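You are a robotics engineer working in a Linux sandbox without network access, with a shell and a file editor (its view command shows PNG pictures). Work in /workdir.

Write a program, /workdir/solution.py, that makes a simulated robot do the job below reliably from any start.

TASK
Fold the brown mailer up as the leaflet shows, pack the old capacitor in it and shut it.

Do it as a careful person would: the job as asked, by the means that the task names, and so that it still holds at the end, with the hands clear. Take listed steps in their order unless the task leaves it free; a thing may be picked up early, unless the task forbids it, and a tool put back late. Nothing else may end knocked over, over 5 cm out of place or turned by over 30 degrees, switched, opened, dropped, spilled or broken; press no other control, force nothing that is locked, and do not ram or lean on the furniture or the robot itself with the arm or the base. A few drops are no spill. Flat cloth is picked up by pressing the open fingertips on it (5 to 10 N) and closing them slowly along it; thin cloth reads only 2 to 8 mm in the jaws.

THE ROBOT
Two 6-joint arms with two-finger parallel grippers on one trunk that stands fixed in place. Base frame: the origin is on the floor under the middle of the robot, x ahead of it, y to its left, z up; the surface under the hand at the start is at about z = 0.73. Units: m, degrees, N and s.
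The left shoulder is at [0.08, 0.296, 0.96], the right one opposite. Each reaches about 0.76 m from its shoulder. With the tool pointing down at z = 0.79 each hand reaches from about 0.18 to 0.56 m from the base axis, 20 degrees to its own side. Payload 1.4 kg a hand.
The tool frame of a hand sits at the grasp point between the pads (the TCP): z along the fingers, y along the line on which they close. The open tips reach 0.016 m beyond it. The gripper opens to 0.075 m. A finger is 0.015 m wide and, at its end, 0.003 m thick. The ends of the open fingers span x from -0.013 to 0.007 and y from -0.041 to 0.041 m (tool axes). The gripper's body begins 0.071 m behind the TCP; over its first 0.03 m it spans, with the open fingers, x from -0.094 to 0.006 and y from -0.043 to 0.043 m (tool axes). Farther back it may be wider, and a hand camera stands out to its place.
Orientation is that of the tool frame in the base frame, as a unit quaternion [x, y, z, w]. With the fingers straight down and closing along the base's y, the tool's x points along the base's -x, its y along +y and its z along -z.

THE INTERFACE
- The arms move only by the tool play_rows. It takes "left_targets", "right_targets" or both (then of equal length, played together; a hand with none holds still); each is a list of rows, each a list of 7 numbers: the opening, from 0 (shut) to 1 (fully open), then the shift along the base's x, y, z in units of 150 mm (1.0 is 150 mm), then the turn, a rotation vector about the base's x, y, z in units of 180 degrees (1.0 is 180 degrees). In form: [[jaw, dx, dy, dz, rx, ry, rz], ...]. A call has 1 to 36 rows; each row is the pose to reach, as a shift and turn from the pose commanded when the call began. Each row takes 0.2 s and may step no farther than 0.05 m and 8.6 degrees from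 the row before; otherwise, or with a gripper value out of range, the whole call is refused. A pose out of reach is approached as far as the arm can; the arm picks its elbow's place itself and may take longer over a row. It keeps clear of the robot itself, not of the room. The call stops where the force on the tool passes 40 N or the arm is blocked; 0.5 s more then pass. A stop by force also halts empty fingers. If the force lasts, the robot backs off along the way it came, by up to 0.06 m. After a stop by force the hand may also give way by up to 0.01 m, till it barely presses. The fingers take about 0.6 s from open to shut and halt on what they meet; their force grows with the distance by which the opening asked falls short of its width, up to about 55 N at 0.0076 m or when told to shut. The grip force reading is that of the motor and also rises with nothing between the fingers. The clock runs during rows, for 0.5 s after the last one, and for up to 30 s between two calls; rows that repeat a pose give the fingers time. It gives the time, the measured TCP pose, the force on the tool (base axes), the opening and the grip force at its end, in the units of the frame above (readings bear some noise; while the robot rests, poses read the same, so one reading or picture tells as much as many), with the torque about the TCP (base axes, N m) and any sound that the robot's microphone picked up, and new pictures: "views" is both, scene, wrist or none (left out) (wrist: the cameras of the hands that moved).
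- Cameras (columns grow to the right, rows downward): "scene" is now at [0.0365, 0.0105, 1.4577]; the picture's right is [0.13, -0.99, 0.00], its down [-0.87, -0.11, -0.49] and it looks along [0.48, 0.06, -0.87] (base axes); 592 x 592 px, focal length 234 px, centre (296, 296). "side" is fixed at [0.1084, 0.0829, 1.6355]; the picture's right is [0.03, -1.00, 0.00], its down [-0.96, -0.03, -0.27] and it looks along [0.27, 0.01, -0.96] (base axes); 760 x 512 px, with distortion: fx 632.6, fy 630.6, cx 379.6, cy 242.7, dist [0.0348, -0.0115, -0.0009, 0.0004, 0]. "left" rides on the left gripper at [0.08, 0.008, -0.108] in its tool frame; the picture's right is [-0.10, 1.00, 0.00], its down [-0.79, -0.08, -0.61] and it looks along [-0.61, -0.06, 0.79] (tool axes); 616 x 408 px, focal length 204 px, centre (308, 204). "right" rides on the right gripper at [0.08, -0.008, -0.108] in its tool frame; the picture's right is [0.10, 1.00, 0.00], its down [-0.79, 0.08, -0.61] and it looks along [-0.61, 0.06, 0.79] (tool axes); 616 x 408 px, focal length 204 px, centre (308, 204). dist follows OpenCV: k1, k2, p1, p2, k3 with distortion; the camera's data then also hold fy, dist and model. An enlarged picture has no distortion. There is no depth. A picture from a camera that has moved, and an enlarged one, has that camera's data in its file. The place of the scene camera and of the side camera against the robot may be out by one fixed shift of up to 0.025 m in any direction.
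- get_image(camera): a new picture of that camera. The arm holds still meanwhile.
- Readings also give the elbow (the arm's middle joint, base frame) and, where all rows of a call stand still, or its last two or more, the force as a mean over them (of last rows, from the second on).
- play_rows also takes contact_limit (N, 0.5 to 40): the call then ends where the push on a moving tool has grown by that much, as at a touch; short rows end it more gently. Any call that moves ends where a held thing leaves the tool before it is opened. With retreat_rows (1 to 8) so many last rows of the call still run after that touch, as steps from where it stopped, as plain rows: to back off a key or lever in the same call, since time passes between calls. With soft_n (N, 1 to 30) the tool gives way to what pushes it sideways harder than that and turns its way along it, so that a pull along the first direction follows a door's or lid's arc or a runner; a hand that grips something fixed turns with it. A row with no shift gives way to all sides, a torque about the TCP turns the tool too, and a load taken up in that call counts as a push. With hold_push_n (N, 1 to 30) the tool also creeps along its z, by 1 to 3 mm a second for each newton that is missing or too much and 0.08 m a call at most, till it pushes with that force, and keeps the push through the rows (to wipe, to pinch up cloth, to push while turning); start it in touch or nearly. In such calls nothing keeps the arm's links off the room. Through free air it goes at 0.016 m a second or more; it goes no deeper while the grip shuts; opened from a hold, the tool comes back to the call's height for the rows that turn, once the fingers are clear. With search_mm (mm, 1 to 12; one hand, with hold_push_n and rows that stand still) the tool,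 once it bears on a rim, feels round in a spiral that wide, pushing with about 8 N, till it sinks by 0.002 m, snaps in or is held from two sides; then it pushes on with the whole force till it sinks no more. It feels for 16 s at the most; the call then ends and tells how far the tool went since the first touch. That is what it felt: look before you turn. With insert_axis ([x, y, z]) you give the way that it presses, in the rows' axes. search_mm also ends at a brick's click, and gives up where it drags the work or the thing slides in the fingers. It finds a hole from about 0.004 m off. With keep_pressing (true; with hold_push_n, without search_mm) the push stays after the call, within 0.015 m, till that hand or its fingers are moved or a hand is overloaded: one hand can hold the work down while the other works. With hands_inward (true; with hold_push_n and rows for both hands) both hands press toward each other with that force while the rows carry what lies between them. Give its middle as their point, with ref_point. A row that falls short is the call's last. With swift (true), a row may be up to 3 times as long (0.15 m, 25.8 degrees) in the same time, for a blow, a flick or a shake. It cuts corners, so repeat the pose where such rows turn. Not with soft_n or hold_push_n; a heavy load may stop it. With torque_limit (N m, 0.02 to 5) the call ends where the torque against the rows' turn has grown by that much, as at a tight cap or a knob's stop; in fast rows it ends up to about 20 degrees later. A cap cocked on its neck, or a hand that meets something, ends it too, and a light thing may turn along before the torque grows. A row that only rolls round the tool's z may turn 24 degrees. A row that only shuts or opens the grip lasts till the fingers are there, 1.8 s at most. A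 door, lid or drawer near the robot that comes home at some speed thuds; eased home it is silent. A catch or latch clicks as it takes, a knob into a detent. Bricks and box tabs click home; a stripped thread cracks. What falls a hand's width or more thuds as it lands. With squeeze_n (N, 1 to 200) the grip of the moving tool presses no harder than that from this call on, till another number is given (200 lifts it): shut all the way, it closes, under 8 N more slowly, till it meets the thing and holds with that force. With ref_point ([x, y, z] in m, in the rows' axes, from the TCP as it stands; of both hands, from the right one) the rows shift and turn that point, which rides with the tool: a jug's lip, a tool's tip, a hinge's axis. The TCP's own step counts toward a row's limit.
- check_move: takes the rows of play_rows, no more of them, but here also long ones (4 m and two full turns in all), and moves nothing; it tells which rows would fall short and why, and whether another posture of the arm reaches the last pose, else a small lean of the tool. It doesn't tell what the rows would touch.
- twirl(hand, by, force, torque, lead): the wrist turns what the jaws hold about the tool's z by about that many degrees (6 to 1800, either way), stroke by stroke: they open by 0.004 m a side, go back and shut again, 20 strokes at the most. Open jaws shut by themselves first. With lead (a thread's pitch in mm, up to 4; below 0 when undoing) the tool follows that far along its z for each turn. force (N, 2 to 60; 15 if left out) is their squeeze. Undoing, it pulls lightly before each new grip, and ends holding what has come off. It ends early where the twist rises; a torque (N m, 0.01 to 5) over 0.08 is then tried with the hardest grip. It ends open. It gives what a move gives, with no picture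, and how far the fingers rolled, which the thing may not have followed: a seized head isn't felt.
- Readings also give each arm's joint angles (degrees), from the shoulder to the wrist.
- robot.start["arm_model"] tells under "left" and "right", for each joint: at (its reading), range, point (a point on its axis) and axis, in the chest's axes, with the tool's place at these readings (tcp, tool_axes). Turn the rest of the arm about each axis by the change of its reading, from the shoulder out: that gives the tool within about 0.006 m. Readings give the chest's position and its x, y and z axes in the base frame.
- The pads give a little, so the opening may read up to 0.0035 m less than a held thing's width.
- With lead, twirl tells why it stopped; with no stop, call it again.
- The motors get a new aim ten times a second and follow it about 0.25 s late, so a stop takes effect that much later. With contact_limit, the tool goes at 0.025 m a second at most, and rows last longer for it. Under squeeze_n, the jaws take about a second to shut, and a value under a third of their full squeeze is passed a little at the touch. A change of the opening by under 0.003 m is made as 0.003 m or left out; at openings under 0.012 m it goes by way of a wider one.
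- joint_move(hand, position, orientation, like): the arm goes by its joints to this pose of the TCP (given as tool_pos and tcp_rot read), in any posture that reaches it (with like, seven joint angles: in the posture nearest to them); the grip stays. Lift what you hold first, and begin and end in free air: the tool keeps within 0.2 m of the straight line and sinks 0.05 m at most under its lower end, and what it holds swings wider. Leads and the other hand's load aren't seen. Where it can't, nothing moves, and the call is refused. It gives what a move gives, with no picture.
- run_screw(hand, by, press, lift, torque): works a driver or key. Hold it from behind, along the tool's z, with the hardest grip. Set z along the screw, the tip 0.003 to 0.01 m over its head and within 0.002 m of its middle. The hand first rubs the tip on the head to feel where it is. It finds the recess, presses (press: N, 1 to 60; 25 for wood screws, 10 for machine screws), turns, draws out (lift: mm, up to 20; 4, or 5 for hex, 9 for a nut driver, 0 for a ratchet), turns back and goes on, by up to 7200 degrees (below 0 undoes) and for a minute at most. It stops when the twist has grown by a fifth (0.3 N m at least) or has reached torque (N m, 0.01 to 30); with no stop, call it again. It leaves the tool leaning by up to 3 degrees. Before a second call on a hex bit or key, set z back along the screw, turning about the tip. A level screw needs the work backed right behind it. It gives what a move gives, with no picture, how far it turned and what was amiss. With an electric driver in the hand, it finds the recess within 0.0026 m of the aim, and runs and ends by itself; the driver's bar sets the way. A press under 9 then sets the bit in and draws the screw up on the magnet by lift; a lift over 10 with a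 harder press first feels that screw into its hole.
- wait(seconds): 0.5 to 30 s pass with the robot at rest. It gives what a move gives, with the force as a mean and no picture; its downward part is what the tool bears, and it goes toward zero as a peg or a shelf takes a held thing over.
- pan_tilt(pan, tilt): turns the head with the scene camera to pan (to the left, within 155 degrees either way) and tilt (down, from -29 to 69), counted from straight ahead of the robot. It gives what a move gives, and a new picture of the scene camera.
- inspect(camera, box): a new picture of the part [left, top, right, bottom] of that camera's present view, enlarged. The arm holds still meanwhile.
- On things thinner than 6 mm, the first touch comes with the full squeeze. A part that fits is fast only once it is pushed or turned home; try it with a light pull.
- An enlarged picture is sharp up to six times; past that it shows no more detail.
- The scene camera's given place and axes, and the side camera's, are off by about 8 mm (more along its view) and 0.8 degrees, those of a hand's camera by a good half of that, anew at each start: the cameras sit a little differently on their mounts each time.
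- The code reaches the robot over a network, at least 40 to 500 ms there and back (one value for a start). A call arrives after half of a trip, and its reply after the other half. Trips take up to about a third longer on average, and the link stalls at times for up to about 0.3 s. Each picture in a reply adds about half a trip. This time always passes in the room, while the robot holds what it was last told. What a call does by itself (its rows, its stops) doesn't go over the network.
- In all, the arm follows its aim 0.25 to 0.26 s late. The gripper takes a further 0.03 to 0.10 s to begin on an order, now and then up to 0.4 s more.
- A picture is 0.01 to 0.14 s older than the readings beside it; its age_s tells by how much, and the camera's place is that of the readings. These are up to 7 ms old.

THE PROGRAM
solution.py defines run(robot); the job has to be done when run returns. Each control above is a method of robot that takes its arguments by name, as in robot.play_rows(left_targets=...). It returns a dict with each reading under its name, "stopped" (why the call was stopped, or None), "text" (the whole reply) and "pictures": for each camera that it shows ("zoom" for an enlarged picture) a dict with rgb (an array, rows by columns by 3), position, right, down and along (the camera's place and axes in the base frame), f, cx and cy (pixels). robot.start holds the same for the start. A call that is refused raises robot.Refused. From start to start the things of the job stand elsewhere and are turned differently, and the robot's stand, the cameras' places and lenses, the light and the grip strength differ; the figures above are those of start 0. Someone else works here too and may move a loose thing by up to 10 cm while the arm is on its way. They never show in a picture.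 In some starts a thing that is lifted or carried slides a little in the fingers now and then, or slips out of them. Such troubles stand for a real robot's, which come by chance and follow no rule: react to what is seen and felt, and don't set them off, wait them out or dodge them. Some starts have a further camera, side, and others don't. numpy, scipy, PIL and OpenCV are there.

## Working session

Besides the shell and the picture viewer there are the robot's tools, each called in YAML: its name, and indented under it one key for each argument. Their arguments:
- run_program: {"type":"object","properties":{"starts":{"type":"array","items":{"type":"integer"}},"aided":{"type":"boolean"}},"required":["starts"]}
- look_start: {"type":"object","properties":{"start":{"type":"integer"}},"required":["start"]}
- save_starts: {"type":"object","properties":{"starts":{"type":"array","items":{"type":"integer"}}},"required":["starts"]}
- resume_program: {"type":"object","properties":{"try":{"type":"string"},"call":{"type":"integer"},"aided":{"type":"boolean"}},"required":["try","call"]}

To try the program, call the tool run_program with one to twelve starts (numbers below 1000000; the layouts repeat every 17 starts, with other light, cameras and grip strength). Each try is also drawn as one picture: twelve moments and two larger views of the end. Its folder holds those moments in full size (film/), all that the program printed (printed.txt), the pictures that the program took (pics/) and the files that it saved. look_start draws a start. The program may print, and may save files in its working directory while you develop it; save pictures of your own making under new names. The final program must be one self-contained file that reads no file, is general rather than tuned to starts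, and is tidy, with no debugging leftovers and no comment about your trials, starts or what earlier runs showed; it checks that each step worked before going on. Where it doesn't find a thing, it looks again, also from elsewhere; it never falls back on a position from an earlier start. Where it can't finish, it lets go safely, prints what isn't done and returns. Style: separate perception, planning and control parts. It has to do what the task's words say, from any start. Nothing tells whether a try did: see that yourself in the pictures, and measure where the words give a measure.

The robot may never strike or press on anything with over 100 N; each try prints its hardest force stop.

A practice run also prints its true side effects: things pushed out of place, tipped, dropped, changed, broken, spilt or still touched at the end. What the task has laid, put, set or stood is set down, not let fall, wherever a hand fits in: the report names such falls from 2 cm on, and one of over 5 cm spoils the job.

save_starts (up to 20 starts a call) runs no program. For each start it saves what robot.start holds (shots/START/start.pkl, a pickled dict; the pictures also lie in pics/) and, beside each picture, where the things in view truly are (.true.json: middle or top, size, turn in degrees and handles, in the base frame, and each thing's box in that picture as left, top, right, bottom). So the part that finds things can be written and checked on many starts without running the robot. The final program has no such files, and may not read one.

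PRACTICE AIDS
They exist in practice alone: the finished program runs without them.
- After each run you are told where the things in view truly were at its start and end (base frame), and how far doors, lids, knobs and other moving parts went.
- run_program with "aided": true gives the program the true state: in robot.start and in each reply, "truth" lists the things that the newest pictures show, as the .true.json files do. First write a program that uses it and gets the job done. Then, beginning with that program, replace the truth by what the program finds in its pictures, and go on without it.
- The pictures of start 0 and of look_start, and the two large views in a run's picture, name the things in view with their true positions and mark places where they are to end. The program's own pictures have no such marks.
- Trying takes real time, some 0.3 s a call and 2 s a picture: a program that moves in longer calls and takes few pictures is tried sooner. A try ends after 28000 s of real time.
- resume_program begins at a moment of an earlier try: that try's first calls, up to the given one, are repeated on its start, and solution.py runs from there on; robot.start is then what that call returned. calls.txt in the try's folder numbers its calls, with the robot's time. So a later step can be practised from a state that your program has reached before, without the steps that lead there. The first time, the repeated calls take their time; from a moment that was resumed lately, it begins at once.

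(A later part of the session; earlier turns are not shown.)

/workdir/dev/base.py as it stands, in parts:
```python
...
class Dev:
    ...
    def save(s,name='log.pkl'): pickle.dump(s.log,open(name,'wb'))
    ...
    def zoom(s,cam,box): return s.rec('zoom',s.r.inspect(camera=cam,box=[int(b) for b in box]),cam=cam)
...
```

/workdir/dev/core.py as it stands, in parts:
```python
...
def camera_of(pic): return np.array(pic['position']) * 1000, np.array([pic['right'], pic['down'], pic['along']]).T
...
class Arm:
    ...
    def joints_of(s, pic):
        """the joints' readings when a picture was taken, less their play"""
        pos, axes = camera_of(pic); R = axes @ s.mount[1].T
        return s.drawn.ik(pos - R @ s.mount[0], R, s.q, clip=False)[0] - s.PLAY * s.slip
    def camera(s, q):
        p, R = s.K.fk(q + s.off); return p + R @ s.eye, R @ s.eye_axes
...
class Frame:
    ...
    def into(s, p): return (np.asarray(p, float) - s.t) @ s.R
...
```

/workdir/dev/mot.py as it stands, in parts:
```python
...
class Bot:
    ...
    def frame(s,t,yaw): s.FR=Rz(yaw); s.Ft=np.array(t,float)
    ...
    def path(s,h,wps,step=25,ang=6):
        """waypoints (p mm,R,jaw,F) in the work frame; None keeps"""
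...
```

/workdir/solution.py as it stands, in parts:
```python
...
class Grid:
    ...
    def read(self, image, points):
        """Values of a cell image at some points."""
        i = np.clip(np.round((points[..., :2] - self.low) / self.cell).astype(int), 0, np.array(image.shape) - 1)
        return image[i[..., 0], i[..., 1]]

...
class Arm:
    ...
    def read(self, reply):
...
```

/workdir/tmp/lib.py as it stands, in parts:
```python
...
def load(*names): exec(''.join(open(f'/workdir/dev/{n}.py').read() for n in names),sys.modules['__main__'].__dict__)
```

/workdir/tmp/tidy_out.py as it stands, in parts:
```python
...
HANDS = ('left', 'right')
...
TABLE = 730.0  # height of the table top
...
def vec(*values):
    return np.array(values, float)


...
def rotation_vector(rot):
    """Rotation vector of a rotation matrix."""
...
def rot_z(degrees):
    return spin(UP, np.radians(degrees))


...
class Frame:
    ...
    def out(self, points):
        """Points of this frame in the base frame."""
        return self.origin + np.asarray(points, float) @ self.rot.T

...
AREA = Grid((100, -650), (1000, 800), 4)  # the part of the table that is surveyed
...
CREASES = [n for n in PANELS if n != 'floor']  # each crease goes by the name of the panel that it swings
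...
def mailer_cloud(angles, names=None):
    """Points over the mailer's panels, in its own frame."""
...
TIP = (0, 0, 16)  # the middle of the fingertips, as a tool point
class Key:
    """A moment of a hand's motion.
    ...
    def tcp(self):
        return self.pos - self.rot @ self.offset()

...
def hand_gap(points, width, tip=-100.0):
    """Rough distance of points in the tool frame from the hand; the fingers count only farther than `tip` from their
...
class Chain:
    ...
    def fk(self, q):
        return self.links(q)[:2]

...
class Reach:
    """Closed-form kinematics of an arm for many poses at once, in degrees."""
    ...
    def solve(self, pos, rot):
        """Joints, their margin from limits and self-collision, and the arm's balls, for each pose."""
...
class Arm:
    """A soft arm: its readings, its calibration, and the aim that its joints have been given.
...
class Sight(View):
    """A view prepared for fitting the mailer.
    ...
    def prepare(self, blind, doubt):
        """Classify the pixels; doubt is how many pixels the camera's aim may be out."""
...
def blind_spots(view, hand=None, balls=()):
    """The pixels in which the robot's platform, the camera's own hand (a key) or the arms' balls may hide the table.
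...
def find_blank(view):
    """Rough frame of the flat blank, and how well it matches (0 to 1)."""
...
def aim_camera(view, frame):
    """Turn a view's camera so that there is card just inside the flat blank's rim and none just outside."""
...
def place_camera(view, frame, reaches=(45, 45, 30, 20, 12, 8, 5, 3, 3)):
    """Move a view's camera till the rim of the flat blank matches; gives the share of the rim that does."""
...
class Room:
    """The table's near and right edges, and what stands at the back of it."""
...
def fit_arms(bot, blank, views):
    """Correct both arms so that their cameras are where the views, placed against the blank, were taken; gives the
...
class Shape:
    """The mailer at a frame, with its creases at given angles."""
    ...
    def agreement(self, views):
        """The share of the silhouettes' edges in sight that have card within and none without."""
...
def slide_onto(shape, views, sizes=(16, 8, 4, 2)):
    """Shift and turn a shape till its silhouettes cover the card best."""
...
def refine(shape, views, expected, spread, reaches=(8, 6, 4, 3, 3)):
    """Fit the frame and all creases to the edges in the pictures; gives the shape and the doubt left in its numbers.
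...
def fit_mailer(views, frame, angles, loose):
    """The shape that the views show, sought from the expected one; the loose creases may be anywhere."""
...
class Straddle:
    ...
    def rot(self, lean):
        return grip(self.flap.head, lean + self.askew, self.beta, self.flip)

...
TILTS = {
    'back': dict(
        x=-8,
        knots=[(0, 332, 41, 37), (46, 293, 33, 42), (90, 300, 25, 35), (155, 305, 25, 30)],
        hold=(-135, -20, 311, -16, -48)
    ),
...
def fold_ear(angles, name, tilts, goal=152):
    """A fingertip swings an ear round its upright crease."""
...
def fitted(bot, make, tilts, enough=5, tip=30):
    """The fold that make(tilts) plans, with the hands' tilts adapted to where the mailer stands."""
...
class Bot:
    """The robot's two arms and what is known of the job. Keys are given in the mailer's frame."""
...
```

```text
truly, at the end (base frame, m): brown mailer middle [0.393, -0.009, 0.731], turned -88.0 degrees; old capacitor middle [0.39, -0.023, 0.749], turned -89.0 degrees; brown mailer inside top [0.397, -0.009, 0.733], turned -88.0 degrees; brown mailer right wall top middle [0.397, -0.099, 0.783], turned to 88.2 degrees (shut 90.0, open 0.0); brown mailer right outer wall middle [0.397, -0.102, 0.757], turned to 89.4 degrees (shut 90.0, open 0.0); brown mailer right front ear middle [0.366, -0.1, 0.756], turned to 89.5 degrees (shut 90.0, open 0.0); brown mailer right lid wing middle [0.397, -0.091, 0.762], turned to 88.8 degrees (shut 90.0, open 0.0); brown mailer right inner wall middle [0.397, -0.095, 0.758], turned to 91.0 degrees (shut 90.0, open 0.0); brown mailer right back ear middle [0.427, -0.098, 0.755], turned to 89.5 degrees (shut 90.0, open 0.0); brown mailer left wall top middle [0.39, 0.081, 0.783], turned to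 82.0 degrees (shut 90.0, open 0.0); brown mailer left outer wall middle [0.39, 0.085, 0.757], turned to 89.5 degrees (shut 90.0, open 0.0); brown mailer left front ear middle [0.359, 0.08, 0.756], turned to 89.5 degrees (shut 90.0, open 0.0); brown mailer left inner wall middle [0.39, 0.078, 0.758], turned to 97.1 degrees (shut 90.0, open 0.0); brown mailer left lid wing middle [0.391, 0.074, 0.762], turned to 88.8 degrees (shut 90.0, open 0.0); brown mailer lid middle [0.394, -0.009, 0.78], turned to 91.5 degrees (shut 90.0, open 0.0); brown mailer left back ear middle [0.42, 0.082, 0.755], turned to 89.5 degrees (shut 90.0, open 0.0)
truly, parts that move: brown mailer left outer wall turns from 90 (shut) to 0 (open) degrees: -0 at the start, -0.1 to 90.7 on the way, 89.5 at the end; brown mailer left wall top turns from 90 (shut) to 0 (open) degrees: 0 at the start, -0.8 to 83.4 on the way, 82 at the end; brown mailer left inner wall turns from 90 (shut) to 0 (open) degrees: 0 at the start, 0 to 135.7 on the way, 97.1 at the end; brown mailer left back ear turns from 90 (shut) to 0 (open) degrees: 0 at the start, -67.7 to 157.7 on the way, 89.5 at the end; brown mailer left front ear turns from 90 (shut) to 0 (open) degrees: -0 at the start, -78.8 to 159.5 on the way, 89.5 at the end; brown mailer back wall turns from 90 (shut) to 0 (open) degrees: -0 at the start, -0 to 160.8 on the way, 91.1 at the end; brown mailer front wall turns from 90 (shut) to 0 (open) degrees: 0 at the start, 0 to 163.2 on the way, 89.3 at the end; brown mailer left lid wing turns from 90 (shut) to 0 (open) degrees: 0 at the start, -1.2 to 167 on the way, 88.8 at the end
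Trouble in curling a flap: left hand out of reach, approached as far as the arm can: row 1 (row 1: the arm would meet the robot's body; short by 0.028 m and 6.0 degrees).
The mailer is folded, packed and shut.

start 135: the program ran to its end; ended at 1372 s after 660 calls; force stops 0; side effects: none; picture: runs/083_start135/film.png
truly, at the start (base frame, m): brown mailer middle [0.494, 0.059, 0.731], turned 62.0 degrees; old capacitor middle [0.427, -0.217, 0.746], turned 66.0 degrees; brown mailer inside top [0.491, 0.061, 0.733], turned 62.0 degrees; brown mailer left lid wing middle [0.307, 0.046, 0.731], turned to 0.0 degrees (shut 90.0, open 0.0); brown mailer lid middle [0.355, 0.134, 0.731], turned to -0.0 degrees (shut 90.0, open 0.0); brown mailer tuck flap middle [0.29, 0.169, 0.731], turned to -0.0 degrees (shut 90.0, open 0.0); brown mailer back wall middle [0.424, 0.097, 0.731], turned to -0.0 degrees (shut 90.0, open 0.0); brown mailer left back ear middle [0.372, -0.004, 0.731], turned to 0.0 degrees (shut 90.0, open 0.0); brown mailer right lid wing middle [0.401, 0.223, 0.731], turned to 0.0 degrees (shut 90.0, open 0.0); brown mailer left inner wall middle [0.411, -0.096, 0.731], turned to 0.0 degrees (shut 90.0, open 0.0); brown mailer left wall top middle [0.425, -0.071, 0.731], turned to 0.0 degrees (shut 90.0, open 0.0); brown mailer left outer wall middle [0.438, -0.046, 0.731], turned to -0.0 degrees (shut 90.0, open 0.0); brown mailer right back ear middle [0.479, 0.196, 0.731], turned to 0.0 degrees (shut 90.0, open 0.0); brown mailer left front ear middle [0.51, -0.077, 0.731], turned to -0.0 degrees (shut 90.0, open 0.0); brown mailer right outer wall middle [0.55, 0.164, 0.731], turned to -0.0 degrees (shut 90.0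, open 0.0); brown mailer front wall middle [0.564, 0.022, 0.731], turned to 0.0 degrees (shut 90.0, open 0.0)
truly, at the end (base frame, m): brown mailer middle [0.402, -0.002, 0.731], turned -86.0 degrees; old capacitor middle [0.39, -0.001, 0.749], turned 94.0 degrees; brown mailer inside top [0.406, -0.002, 0.733], turned -86.0 degrees; brown mailer right wall top middle [0.409, -0.092, 0.783], turned to 86.5 degrees (shut 90.0, open 0.0); brown mailer right front ear middle [0.378, -0.094, 0.756], turned to 89.5 degrees (shut 90.0, open 0.0); brown mailer right outer wall middle [0.409, -0.096, 0.757], turned to 89.4 degrees (shut 90.0, open 0.0); brown mailer right lid wing middle [0.408, -0.085, 0.762], turned to 88.8 degrees (shut 90.0, open 0.0); brown mailer right inner wall middle [0.408, -0.089, 0.758], turned to 92.7 degrees (shut 90.0, open 0.0); brown mailer left wall top middle [0.396, 0.088, 0.783], turned to 85.5 degrees (shut 90.0, open 0.0); brown mailer left front ear middle [0.365, 0.085, 0.756], turned to 89.5 degrees (shut 90.0, open 0.0); brown mailer right back ear middle [0.439, -0.09, 0.755], turned to 89.5 degrees (shut 90.0, open 0.0); brown mailer left outer wall middle [0.396, 0.091, 0.757], turned to 89.5 degrees (shut 90.0, open 0.0); brown mailer left lid wing middle [0.397, 0.08, 0.762], turned to 88.8 degrees (shut 90.0, open 0.0); brown mailer left inner wall middle [0.396, 0.084, 0.758], turned to 93.6 degrees (shut 90.0, open 0.0); brown mailer front wall middle [0.348, -0.006, 0.757], turned to 89.3 degrees (shut 90.0, open 0.0); brown mailer lid middle [0.403, -0.002, 0.78], turned to 91.5 degrees (shut 90.0, open 0.0)
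truly, parts that move: brown mailer left lid wing turns from 90 (shut) to 0 (open) degrees: 0 at the start, 0 to 169.7 on the way, 88.8 at the end; brown mailer lid turns from 90 (shut) to 0 (open) degrees: -0 at the start, -22.2 to 91.5 on the way, 91.5 at the end; brown mailer tuck flap turns from 90 (shut) to 0 (open) degrees: -0 at the start, -0 to 117.2 on the way, 88 at the end; brown mailer back wall turns from 90 (shut) to 0 (open) degrees: -0 at the start, -0 to 155.7 on the way, 91.1 at the end; brown mailer left back ear turns from 90 (shut) to 0 (open) degrees: 0 at the start, -51.1 to 155 on the way, 89.5 at the end; brown mailer right lid wing turns from 90 (shut) to 0 (open) degrees: 0 at the start, -0.3 to 165.8 on the way, 88.8 at the end; brown mailer left inner wall turns from 90 (shut) to 0 (open) degrees: 0 at the start, 0 to 133.3 on the way, 93.6 at the end; brown mailer left wall top turns from 90 (shut) to 0 (open) degrees: 0 at the start, -1.4 to 86.9 on the way, 85.5 at the end
The mailer is folded, packed and shut.
```

View /workdir/runs/083_start136/film.png

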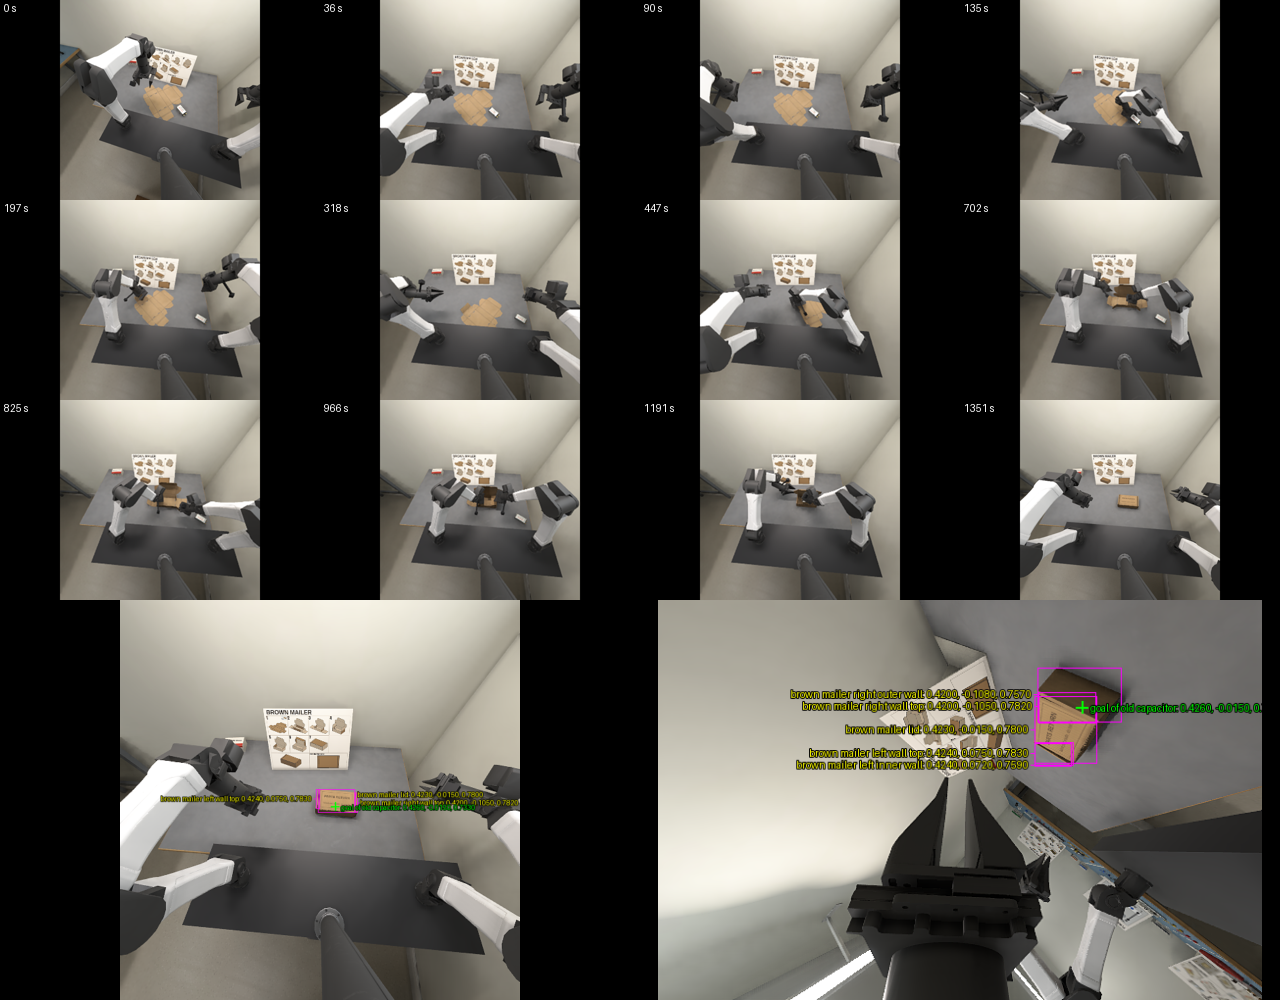

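View /workdir/runs/083_start120/film.png

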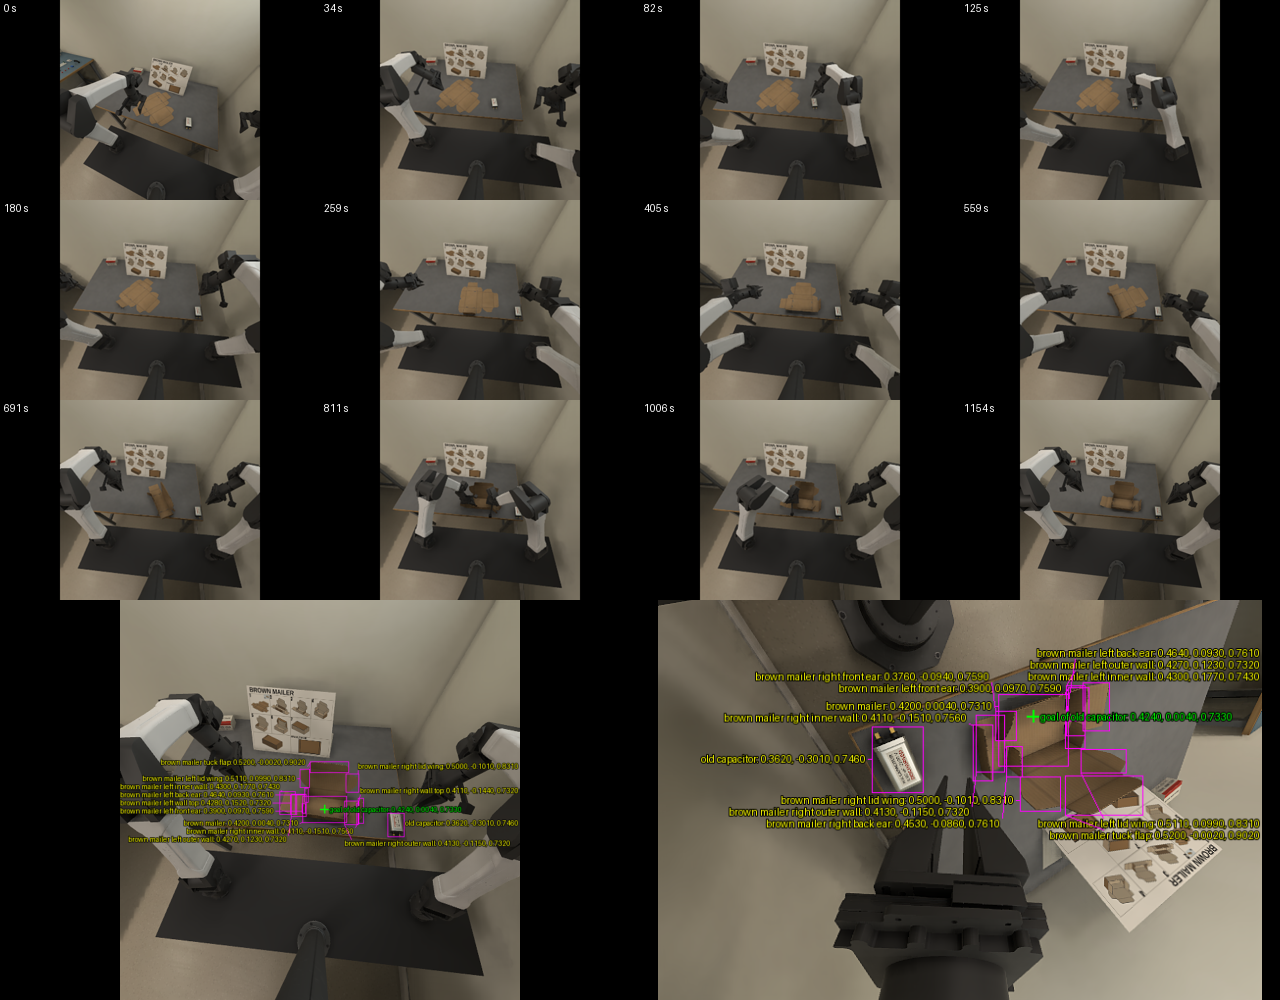

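```bash
cd /workdir
ls runs/083_start120 runs/083_start120/pics | head -30; ls runs/083_start120/pics | wc -l; ls runs/083_start120/pics/*.png | tail -45 | xargs -n1 basename | tr '\n' ' '; tail -30 runs/083_start120/calls.txt | cut -c1-150
```

```text
runs/083_start120:
calls.txt
film
film.png
pics
printed.txt
solution.py

runs/083_start120/pics:
000_left.json
000_left.png
000_right.json
000_right.png
000_scene.json
000_scene.png
000_side.json
000_side.png
003_scene.json
003_scene.png
004_zoom.json
004_zoom.png
005_zoom.json
005_zoom.png
006_zoom.json
006_zoom.png
007_zoom.json
007_zoom.png
011_zoom.json
011_zoom.png
015_zoom.json
306
367_zoom.png 382_zoom.png 383_zoom.png 384_zoom.png 385_zoom.png 387_zoom.png 403_zoom.png 404_zoom.png 405_zoom.png 406_zoom.png 408_zoom.png 423_zoom.png 424_zoom.png 425_zoom.png 426_zoom.png 428_zoom.png 444_zoom.png 445_zoom.png 446_zoom.png 447_zoom.png 449_zoom.png 462_zoom.png 463_zoom.png 464_zoom.png 465_zoom.png 467_zoom.png 481_zoom.png 482_zoom.png 483_zoom.png 484_zoom.png 486_zoom.png 499_zoom.png 500_zoom.png 502_zoom.png 503_zoom.png 505_zoom.png 519_zoom.png 520_zoom.png 521_zoom.png 522_zoom.png 524_zoom.png 539_zoom.png 540_zoom.png 541_zoom.png 542_zoom.png 455 1085.9 s play_rows
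456 1087.3 s play_rows
457 1092.3 s play_rows
458 1096.3 s play_rows
459 1098.9 s play_rows
460 1102.5 s play_rows
461 1104.0 s wait
462 1104.5 s inspect
463 1105.2 s inspect
464 1105.9 s inspect
465 1107.8 s inspect
466 1111.9 s play_rows
467 1112.4 s inspect
468 1116.1 s play_rows
469 1119.7 s play_rows
470 1122.3 s play_rows
471 1123.8 s play_rows
472 1125.2 s play_rows
473 1130.6 s play_rows
474 1131.9 s play_rows
475 1133.3 s play_rows
476 1138.3 s play_rows
477 1142.4 s play_rows
478 1144.9 s play_rows
479 1148.6 s play_rows
480 1150.1 s wait
481 1150.6 s inspect
482 1151.3 s inspect
483 1152.1 s inspect
484 1153.9 s inspect
```

```bash
cd /workdir; cat tmp/mont.py | head -20; python3 - <<'EOF'
from PIL import Image, ImageDraw
import glob
P='/workdir/runs/083_start120/pics/'
import os
n=sorted(int(os.path.basename(f)[:3]) for f in glob.glob(P+'*zoom.png')); print(n[-65:])
ids=[365,385,406,426,447,465,484,503,522,542]
ids=[i for i in ids if i in n]
W=Image.new('RGB',(1500,1000))
for k,i in enumerate(ids[-8:]):
    im=Image.open(P+f'{i:03d}_zoom.png').convert('RGB'); im.thumbnail((375,330)); ImageDraw.Draw(im).text((3,3),str(i),fill='yellow'); W.paste(im,(375*(k%4),330*(k//4)))
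for k,i in enumerate((539,540,541)):
    im=Image.open(P+f'{i:03d}_zoom.png').convert('RGB'); im.thumbnail((500,340)); ImageDraw.Draw(im).text((3,3),str(i),fill='yellow'); W.paste(im,(500*k,660))
W.save('/workdir/tmp/m.png')
EOF
```

```text
import sys,cv2,numpy as np
def mont(files,out,cols=3,scale=1.0,labels=None):
    ims=[]
    for i,f in enumerate(files):
        im=cv2.imread(f) if isinstance(f,str) else f
        im=cv2.resize(im,None,fx=scale,fy=scale,interpolation=cv2.INTER_AREA if scale<1 else cv2.INTER_CUBIC)
        lab=labels[i] if labels else (f.split('/')[-1] if isinstance(f,str) else str(i))
        cv2.putText(im,lab,(4,16),cv2.FONT_HERSHEY_SIMPLEX,0.5,(0,255,255),1)
        ims.append(im)
    h=max(i.shape[0] for i in ims);w=max(i.shape[1] for i in ims)
    rows=(len(ims)+cols-1)//cols
    M=np.zeros((h*rows,w*cols,3),np.uint8)
    for k,im in enumerate(ims):
        r,c=divmod(k,cols);M[r*h:r*h+im.shape[0],c*w:c*w+im.shape[1]]=im
    cv2.imwrite(out,M)
if __name__=='__main__':
    mont(sys.argv[4:],sys.argv[1],int(sys.argv[2]),float(sys.argv[3]))
[291, 304, 305, 306, 307, 309, 320, 321, 322, 323, 325, 348, 349, 350, 351, 353, 362, 363, 364, 365, 367, 382, 383, 384, 385, 387, 403, 404, 405, 406, 408, 423, 424, 425, 426, 428, 444, 445, 446, 447, 449, 462, 463, 464, 465, 467, 481, 482, 483, 484, 486, 499, 500, 502, 503, 505, 519, 520, 521, 522, 524, 539, 540, 541, 542]
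```

View /workdir/tmp/m.png

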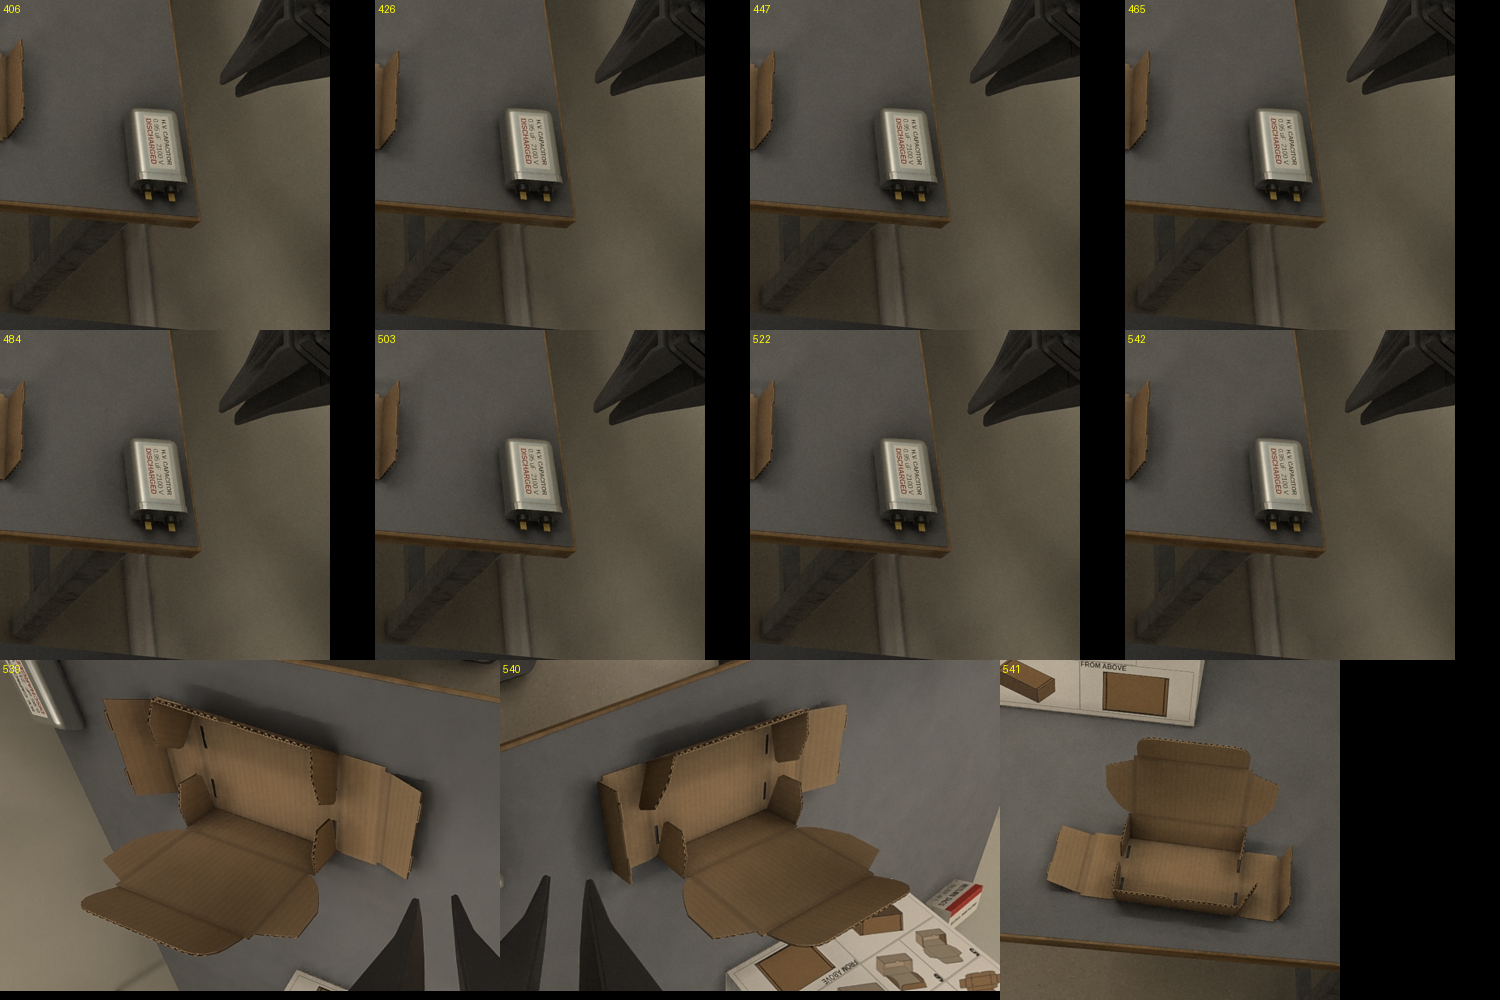

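```bash
cd /workdir; python3 - <<'EOF'
from PIL import Image, ImageDraw
P='/workdir/runs/083_start120/pics/'
ids=[322,350,364,384,405,425,446,464,483,502,521,541]
W=Image.new('RGB',(1400,960))
for k,i in enumerate(ids):
    im=Image.open(P+f'{i:03d}_zoom.png').convert('RGB'); im.thumbnail((350,320)); ImageDraw.Draw(im).text((3,3),str(i),fill='yellow'); W.paste(im,(350*(k%4),320*(k//4)))
W.save('/workdir/tmp/m.png')
EOF
```

```text
(no output)
```

View /workdir/tmp/m.png

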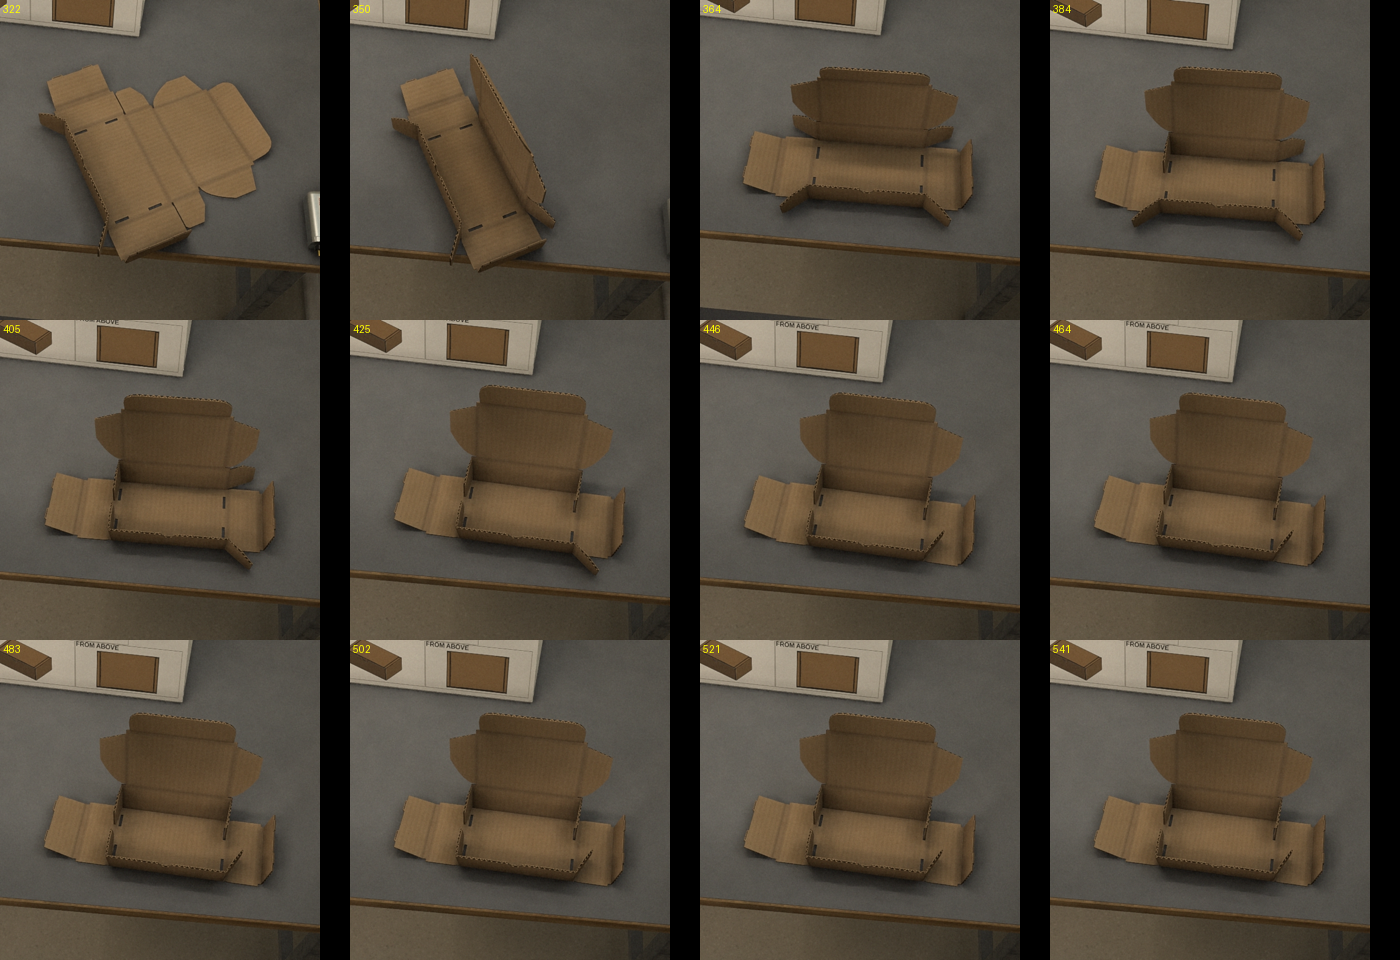

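```bash
cd /workdir; cat runs/083_start120/pics/011_zoom.json | cut -c1-600; cat > tmp/c18.py <<'EOF'
import sys,pickle,glob,json,os
exec(open('/workdir/solution.py').read()); np.set_printoptions(precision=1,suppress=True,linewidth=200)
run_=sys.argv[1]; P=f'/workdir/runs/{run_}/pics/'
def pic(n,kind='zoom'):
    j=json.load(open(f'{P}{n:03d}_{kind}.json')); j=j.get('camera_data',j); j['rgb']=cv2.imread(f'{P}{n:03d}_{kind}.png')[...,::-1].copy(); return j
ids=sorted(int(os.path.basename(f)[:3]) for f in glob.glob(P+'*zoom.png'))
EOF
cd tmp; python3 - 083_start120 <<'EOF'
exec(open('c18.py').read())
for n in ids[:26]: p=pic(n); print(n,np.array(p['position'])*1000,round(p['f']),p['rgb'].shape)
EOF
ls /workdir/shots | tr '\n' ' '
```

```text
{"position": [0.2578, 0.2679, 1.0412], "right": [-0.4412, 0.1475, -0.8853], "down": [0.0441, 0.9888, 0.1428], "along": [0.8964, 0.0239, -0.4427], "f": 248.3, "cx": 242.0, "cy": 247.7, "age_s": 0.042}
4 [  38.1    7.5 1458.7] 351 (592, 592, 3)
5 [  38.1    7.5 1458.7] 991 (592, 592, 3)
6 [  38.1    7.5 1458.7] 361 (592, 592, 3)
7 [  38.1    7.5 1458.7] 1396 (592, 592, 3)
11 [ 257.8  267.9 1041.2] 248 (408, 616, 3)
15 [177.9 142.  971.8] 390 (408, 616, 3)
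19 [ 135.6   19.2 1008.6] 451 (408, 616, 3)
22 [273.7  14.9 991.7] 342 (408, 616, 3)
27 [ 318.6  385.9 1016.4] 325 (408, 616, 3)
31 [ 338.7  286.7 1122.3] 316 (408, 616, 3)
35 [427.2 -21.  988.9] 279 (408, 616, 3)
41 [ 260.2 -161.3  983.9] 407 (408, 616, 3)
45 [ 435.7 -216.9  963.1] 411 (408, 616, 3)
48 [ 280.2 -343.1 1091.5] 469 (408, 616, 3)
52 [ 257.3    6.  1125. ] 354 (408, 616, 3)
57 [ 385.9 -115.   988.2] 301 (408, 616, 3)
61 [ 251.1 -190.7 1091. ] 363 (408, 616, 3)
65 [ 202.8 -158.9 1046.6] 415 (408, 616, 3)
67 [  38.1    7.5 1458.7] 1010 (592, 592, 3)
75 [ 282.6  654.3 1055.3] 471 (408, 616, 3)
76 [ 262.8 -276.9 1085.5] 451 (408, 616, 3)
77 [  38.1    7.5 1458.7] 902 (592, 592, 3)
78 [  38.1    7.5 1458.7] 1408 (592, 592, 3)
82 [ 353.  -115.   915.7] 326 (408, 616, 3)
97 [ 282.9  655.6 1056.2] 471 (408, 616, 3)
98 [ 260.4 -277.7 1088.7] 453 (408, 616, 3)
0 1 10 11 12 13 14 15 16 2 3 4 5 6 7 8 9 
```

save_starts:
  starts: [120]

```text
shots/120: start.pkl, pics/000_scene.true.json, pics/000_right.true.json, pics/000_left.true.json, pics/000_side.true.json
```

```bash
cd /workdir/tmp; cat >> c18.py <<'EOF'
def calib(start):
    class R: pass
    R.start=pickle.load(open(f'/workdir/shots/{start}/start.pkl','rb')); B=Bot(R)
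    head=camera_of(pic(ids[0])); table=Sight(pic(ids[0]),*head); B.mailer,_=find_blank(table); v=Sight(pic(ids[1]),*head); place_camera(v,B.mailer); B.head=v.pos,v.axes
    hs=[n for n in ids if abs(pic(n)['position'][2]-1.458)>.05][:14]; views={h:[] for h in HANDS}
    for k,n in enumerate(hs):
        h=HANDS[k>=7]; v=handview(B,h,n); aim_camera(v,B.mailer); v.share=place_camera(v,B.mailer); v.n=n
        if v.share>.5: views[h].append(v)
    rough=B.mailer; keep={}
    c=Arm.correct
    def correct(s,e): keep[s.hand]=np.array(e); c(s,e)
    Arm.correct=correct; blank=fit_arms(B,rough,views); Arm.correct=c
    B.head=(blank.out(rough.into(B.head[0])),rot_z(blank.yaw-rough.yaw)@B.head[1]); B.mailer=blank; B.rough=rough; B.errors=keep; B.views=views
    return B
def handview(B,h,n):
    a=B.arms[h]; p=pic(n); pos,axes=camera_of(p); rot=axes@a.mount[1].T; a.readings=np.radians(Reach(Arm(B.robot.start,h)).solve((pos-rot@a.mount[0])[None],rot[None])[0][0]); q=a.joints_of(p); v=Sight(p,*a.camera(q)); v.joints=q; return v
EOF
OMP_NUM_THREADS=1 python3 - 083_start120 <<'EOF'
exec(open('c18.py').read())
B=calib(120); print(B.mailer.origin,B.mailer.yaw)
for h in HANDS:
    print(h,B.errors[h]); a=B.arms[h]
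    for v in B.views[h]:
        pos,axes=a.camera(v.joints); tip=(TIP-a.mount[0])@a.mount[1]; print('  ',v.n,round(v.share,2),pos+axes@tip-B.mailer.out(B.rough.into(v.pos+v.axes@tip)),np.degrees(rotation_vector(axes@(rot_z(B.mailer.yaw-B.rough.yaw)@v.axes).T)),np.degrees(v.joints).round())
A=dict.fromkeys(CREASES,0.); A.update({'front':84,'back':72.9,'lid':-1.3,'tuck':22.2,('inner',-1):26.3,('inner',1):81.4,('front ear',-1):87.1,('front ear',1):62.4,('back ear',-1):86.8,('back ear',1):94.8})
vs=[]
for h,n in (('left',539),('right',540)):
    v=handview(B,h,n); a=B.arms[h]; vs.append(v.prepare(blind_spots(v,Key(*a.chain.fk(v.joints+a.zeros),14)),1.5))
v=Sight(pic(541),*B.head); vs.append(v.prepare(blind_spots(v),.3))
s=fit_mailer(vs,Frame(vec(420,4,TABLE),-93),A,set()); print('all',s.frame.origin,s.frame.yaw,s.agreement(vs),{k:round(x) for k,x in s.angles.items() if x>3})
for v in vs:
    v.doubt=.01; t=refine(slide_onto(Shape(s.frame,s.angles),[v],(4,2)),[v],s.angles,[20,20,10]+[.5]*16)[0]; print(t.frame.origin,round(t.frame.yaw,1),round(t.agreement([v]),2))
pickle.dump((s.frame.origin,s.frame.yaw,s.angles),open('s120.pkl','wb'))
for ang in (s.angles,):
    B.mailer=s.frame; B.angles=dict(ang); B.can=Frame(vec(362,-301,TABLE),-179); B.room=Room(300,-330,AREA.x>720)
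    p=fitted(B,lambda t:fold_ear(ang,('front ear',1),t),TILTS['front ear'])
    for st in p.stages:
        for k,a in p.stages[st]:
            g={n:hand_gap((mailer_cloud(a,[n])-k.tcp())@k.rot,0).min().round() for n in (('back ear',1),('inner',1),'front','lid',('wing',1),('front ear',1))}; print(st,round(a['front ear',1]),k.pos,list(map(float,g.values())))
EOF
```

```text
[529.7 270.3 730. ] 143.6782918485291
left [-0.5  0.4  0.2  0.1 -2.6  2.9  2.7  6.1  0.2  0.2 -0.7 -6.6 -0.6  0.9  0.4  0.3 -0.1]
   11 0.89 [ 0.3 -0.2  0.1] [ 0.1 -0.1 -0.3] [-24.  -8. 141.   6.  36.  63.]
   15 0.84 [ 0.2 -0.2 -0.2] [0.2 0.  0.1] [ 26. -40. 152.  25. 108.  71.]
   19 0.96 [ 0.4 -0.6 -0.1] [-0.  0. -0.] [ 62.  -1. 110.  59. 127.  82.]
   22 0.87 [ 0.4  1.1 -0.4] [ 0.  -0.   0.1] [ 42.  34.  74.  67. 110.  52.]
   27 0.88 [-1.3  0.9  1. ] [-0.2  0.2  0.2] [-13.  27.  83.  77.  54. -32.]
   31 0.89 [ 0.7 -0.  -0.7] [ 0.   0.1 -0.2] [  31.  -18.  128.   56.  116. -105.]
   35 0.81 [-1.3 -0.8  0.4] [-0.1 -0.1 -0.1] [ 56.  50.  83.  40. 138. -99.]
right [ 0.   0.1  0.7  3.7  2.3 -1.6 12.9  5.4 -0.7 -0.6 -0.3  2.6  2.9 -3.2 -0.   0.1 -0.1]
   41 0.93 [-0.7  1.6  0.8] [ 0.  -0.2  0.2] [ 67. -18. 159. -25. 108. -67.]
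   45 0.89 [ 0.1 -0.7 -0.3] [-0.  -0.   0.2] [  22.    1.  132.   12.   54. -100.]
   48 0.97 [ 0.5 -0.8 -0.7] [-0.3  0.1  0.1] [  17.  -43.  136.   56.   80. -104.]
   52 0.93 [ 0.1  0.4 -0.1] [ 0.1 -0.   0.1] [ 78.  23.  87.  61. 130. -67.]
   57 0.98 [1.9 0.2 0.4] [-0.   0.1 -0.2] [17. 54. 60. 71. 56. 32.]
   61 0.99 [-2.1  0.  -0.3] [-0.1  0.3 -0.1] [10. 13. 98. 76. 68. 31.]
   65 0.92 [-0.  -0.3  0.2] [ 0.   0.  -0.1] [  6. -12. 150.  22.  42.  82.]
all [418.6   2.6 730. ] -93.91466208641242 0.8374558303886925 {'front': 81, 'back': 73, 'tuck': 22, ('front ear', 1): 62, ('back ear', 1): 95, ('inner', 1): 81, ('front ear', -1): 87, ('back ear', -1): 86, ('inner', -1): 27}
[417.5   2.8 730. ] -93.7 1.0
[416.3   3.7 730. ] -94.1 0.94
[419.    2.5 730. ] -93.9 1.0
in 62 [149.8 -56.6  77.4] [78.0, 22.0, 44.0, 117.0, 114.0, 44.0]
in 62 [123.9 -31.1  23.6] [37.0, 6.0, 26.0, 58.0, 54.0, 11.0]
in 62 [113.3 -25.6  24.5] [30.0, 14.0, 25.0, 54.0, 51.0, 2.0]
push 77 [104.  -20.6  25.3] [22.0, 13.0, 30.0, 64.0, 49.0, 3.0]
push 92 [ 95.9 -18.2  25.7] [19.0, 6.0, 27.0, 65.0, 53.0, 4.0]
push 107 [ 85.8 -18.   25.7] [15.0, 4.0, 20.0, 64.0, 42.0, 3.0]
push 122 [ 75.5 -20.5  25.3] [17.0, -0.0, 19.0, 55.0, 40.0, 2.0]
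push 137 [ 66.6 -25.3  24.5] [22.0, -5.0, 22.0, 47.0, 41.0, 3.0]
push 152 [ 58.7 -33.   23.2] [29.0, -9.0, 18.0, 47.0, 46.0, 3.0]
out 136 [ 67.3 -24.8  24.6] [21.0, -5.0, 23.0, 49.0, 40.0, 3.0]
out 120 [ 76.9 -20.   25.4] [16.0, 0.0, 17.0, 55.0, 39.0, 2.0]
out 104 [ 88.2 -17.8  25.8] [15.0, 5.0, 21.0, 65.0, 44.0, 3.0]
out 88 [ 98.7 -18.8  25.6] [20.0, 8.0, 29.0, 63.0, 53.0, 4.0]
out 88 [110.7 -19.3  25.5] [27.0, 2.0, 36.0, 72.0, 58.0, 12.0]
out 88 [138.5 -51.   74.9] [75.0, 21.0, 36.0, 99.0, 99.0, 36.0]
```

```bash
cd /workdir; python3 - <<'EOF'
import glob,re
for f in sorted(glob.glob('runs/08[01]_*/log.txt')):
    L=open(f).read().split('\n'); prev={}; step=''; out=[]
    for l in L:
        if l.startswith('##'): step=l
        if l.startswith('   = '):
            d={k:int(v) for k,v in re.findall(r'(\w+)=(-?\d+)',l.split(' call')[0])}
            if 'ears' in step:
                k=max(('rfe','lfe','rbe','lbe'),key=lambda k:d.get(k,0)-prev.get(k,0))
                if k[1]=='f': out.append(f"{k} {prev.get(k,0)}->{d.get(k,0)} in{prev.get(k[0]+'iw',0)}->{d.get(k[0]+'iw',0)} fw{prev['fw']}->{d['fw']} bw{prev['bw']}")
            prev=d
    print(f[5:-8],' | '.join(out))
EOF
grep -n "folding the ears" -A12 runs/081_start107/log.txt | tail -14 | cut -c1-220
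```

```text
080_start69 lfe -37->85 in28->28 fw89->80 bw75 | rfe -37->78 in59->56 fw81->77 bw74
080_start70 lfe -36->87 in32->32 fw90->82 bw74 | rfe -36->87 in27->28 fw82->80 bw73
080_start71 lfe -14->84 in32->33 fw86->78 bw77 | rfe -14->88 in30->31 fw78->77 bw74
080_start72 lfe -38->86 in32->33 fw89->82 bw73 | rfe -37->88 in29->30 fw82->82 bw73
080_start73 lfe -38->87 in28->28 fw91->83 bw77 | rfe -29->89 in57->53 fw83->82 bw77
080_start75 lfe -27->85 in53->55 fw88->79 bw77 | rfe -27->87 in21->21 fw79->78 bw73
080_start77 lfe -39->86 in29->30 fw88->82 bw73 | rfe -40->87 in26->26 fw82->82 bw73
080_start78 lfe -25->87 in25->25 fw88->80 bw80 | rfe -25->89 in59->56 fw80->79 bw77
080_start80 lfe -38->85 in36->35 fw90->82 bw77 | rfe -37->88 in54->54 fw82->83 bw74
080_start82 
080_start83 lfe -32->83 in29->30 fw87->79 bw76 | rfe -32->87 in30->30 fw79->78 bw73
080_start84 lfe -38->87 in34->34 fw90->83 bw78 | rfe -38->78 in58->48 fw83->82 bw76
081_start102 
081_start103 
081_start104 lfe -33->86 in31->31 fw87->78 bw74 | rfe -32->85 in24->24 fw78->78 bw73
081_start106 
081_start107 lfe -33->86 in31->32 fw89->81 bw79 | rfe -37->87 in52->52 fw81->80 bw76
081_start108 lfe -38->87 in27->27 fw90->82 bw79 | rfe -38->89 in28->28 fw82->83 bw76
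081_start110 lfe -38->85 in29->28 fw90->81 bw74 | rfe -39->87 in25->26 fw81->81 bw72
081_start111 lfe -30->84 in27->25 fw87->79 bw72 | rfe -31->87 in26->27 fw80->79 bw71
081_start112 lfe -35->84 in30->30 fw88->80 bw79 | rfe -35->87 in58->56 fw80->80 bw75
081_start113 lfe -34->86 in33->33 fw88->82 bw75 | rfe -35->86 in29->30 fw82->82 bw73
081_start116 lfe -33->84 in31->31 fw88->79 bw76 | rfe -34->86 in27->27 fw79->78 bw72
081_start117 lfe -39->86 in30->30 fw87->82 bw77 | rfe -39->87 in25->25 fw82->82 bw73
144-   = 421,9 yaw -89.0 can 453,-236 0 fw=81 bw=76 tf=33 rfe=-37 rbe=87 riw=52 lfe=86 lbe=85 lwt=-5 liw=32 call 345 #17 ag 0.97
145:## folding the ears call 345 @684
146-  fitted 7->7 
147-   confirm 0.95 0.95 0 0
148-   hold p -46,18,10 e 2,1,3 F -1,-1,-12 |  @693
149-   in p 114,-86,15 e -1,3,1 F -1,0,-2 | rfe=-33 @697
150-   push p 58,-43,22 e 0,-10,-1 F -1,-1,0 | rfe=164 @709
151-   out p 139,-51,75 e 1,0,0 F 2,-2,3 | rfe=88 @716
152-   = 421,9 yaw -89.0 can 453,-236 0 fw=80 bw=76 tf=33 rfe=87 rbe=87 riw=52 lfe=86 lbe=85 lwt=-6 liw=33 call 365 #18 ag 0.96
153-## setting the walls upright call 365 @727
154-   confirm 0.97 0.97 0 0
155-   hold p -26,-10,9 e 4,-1,2 F -2,-1,-13 |  @736
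156-   in p 109,108,103 e 1,-1,0 F -2,1,-2 |  @742
157-   push p 107,71,110 e -1,-4,-2 F -1,1,-1 | bw=86 @744
```

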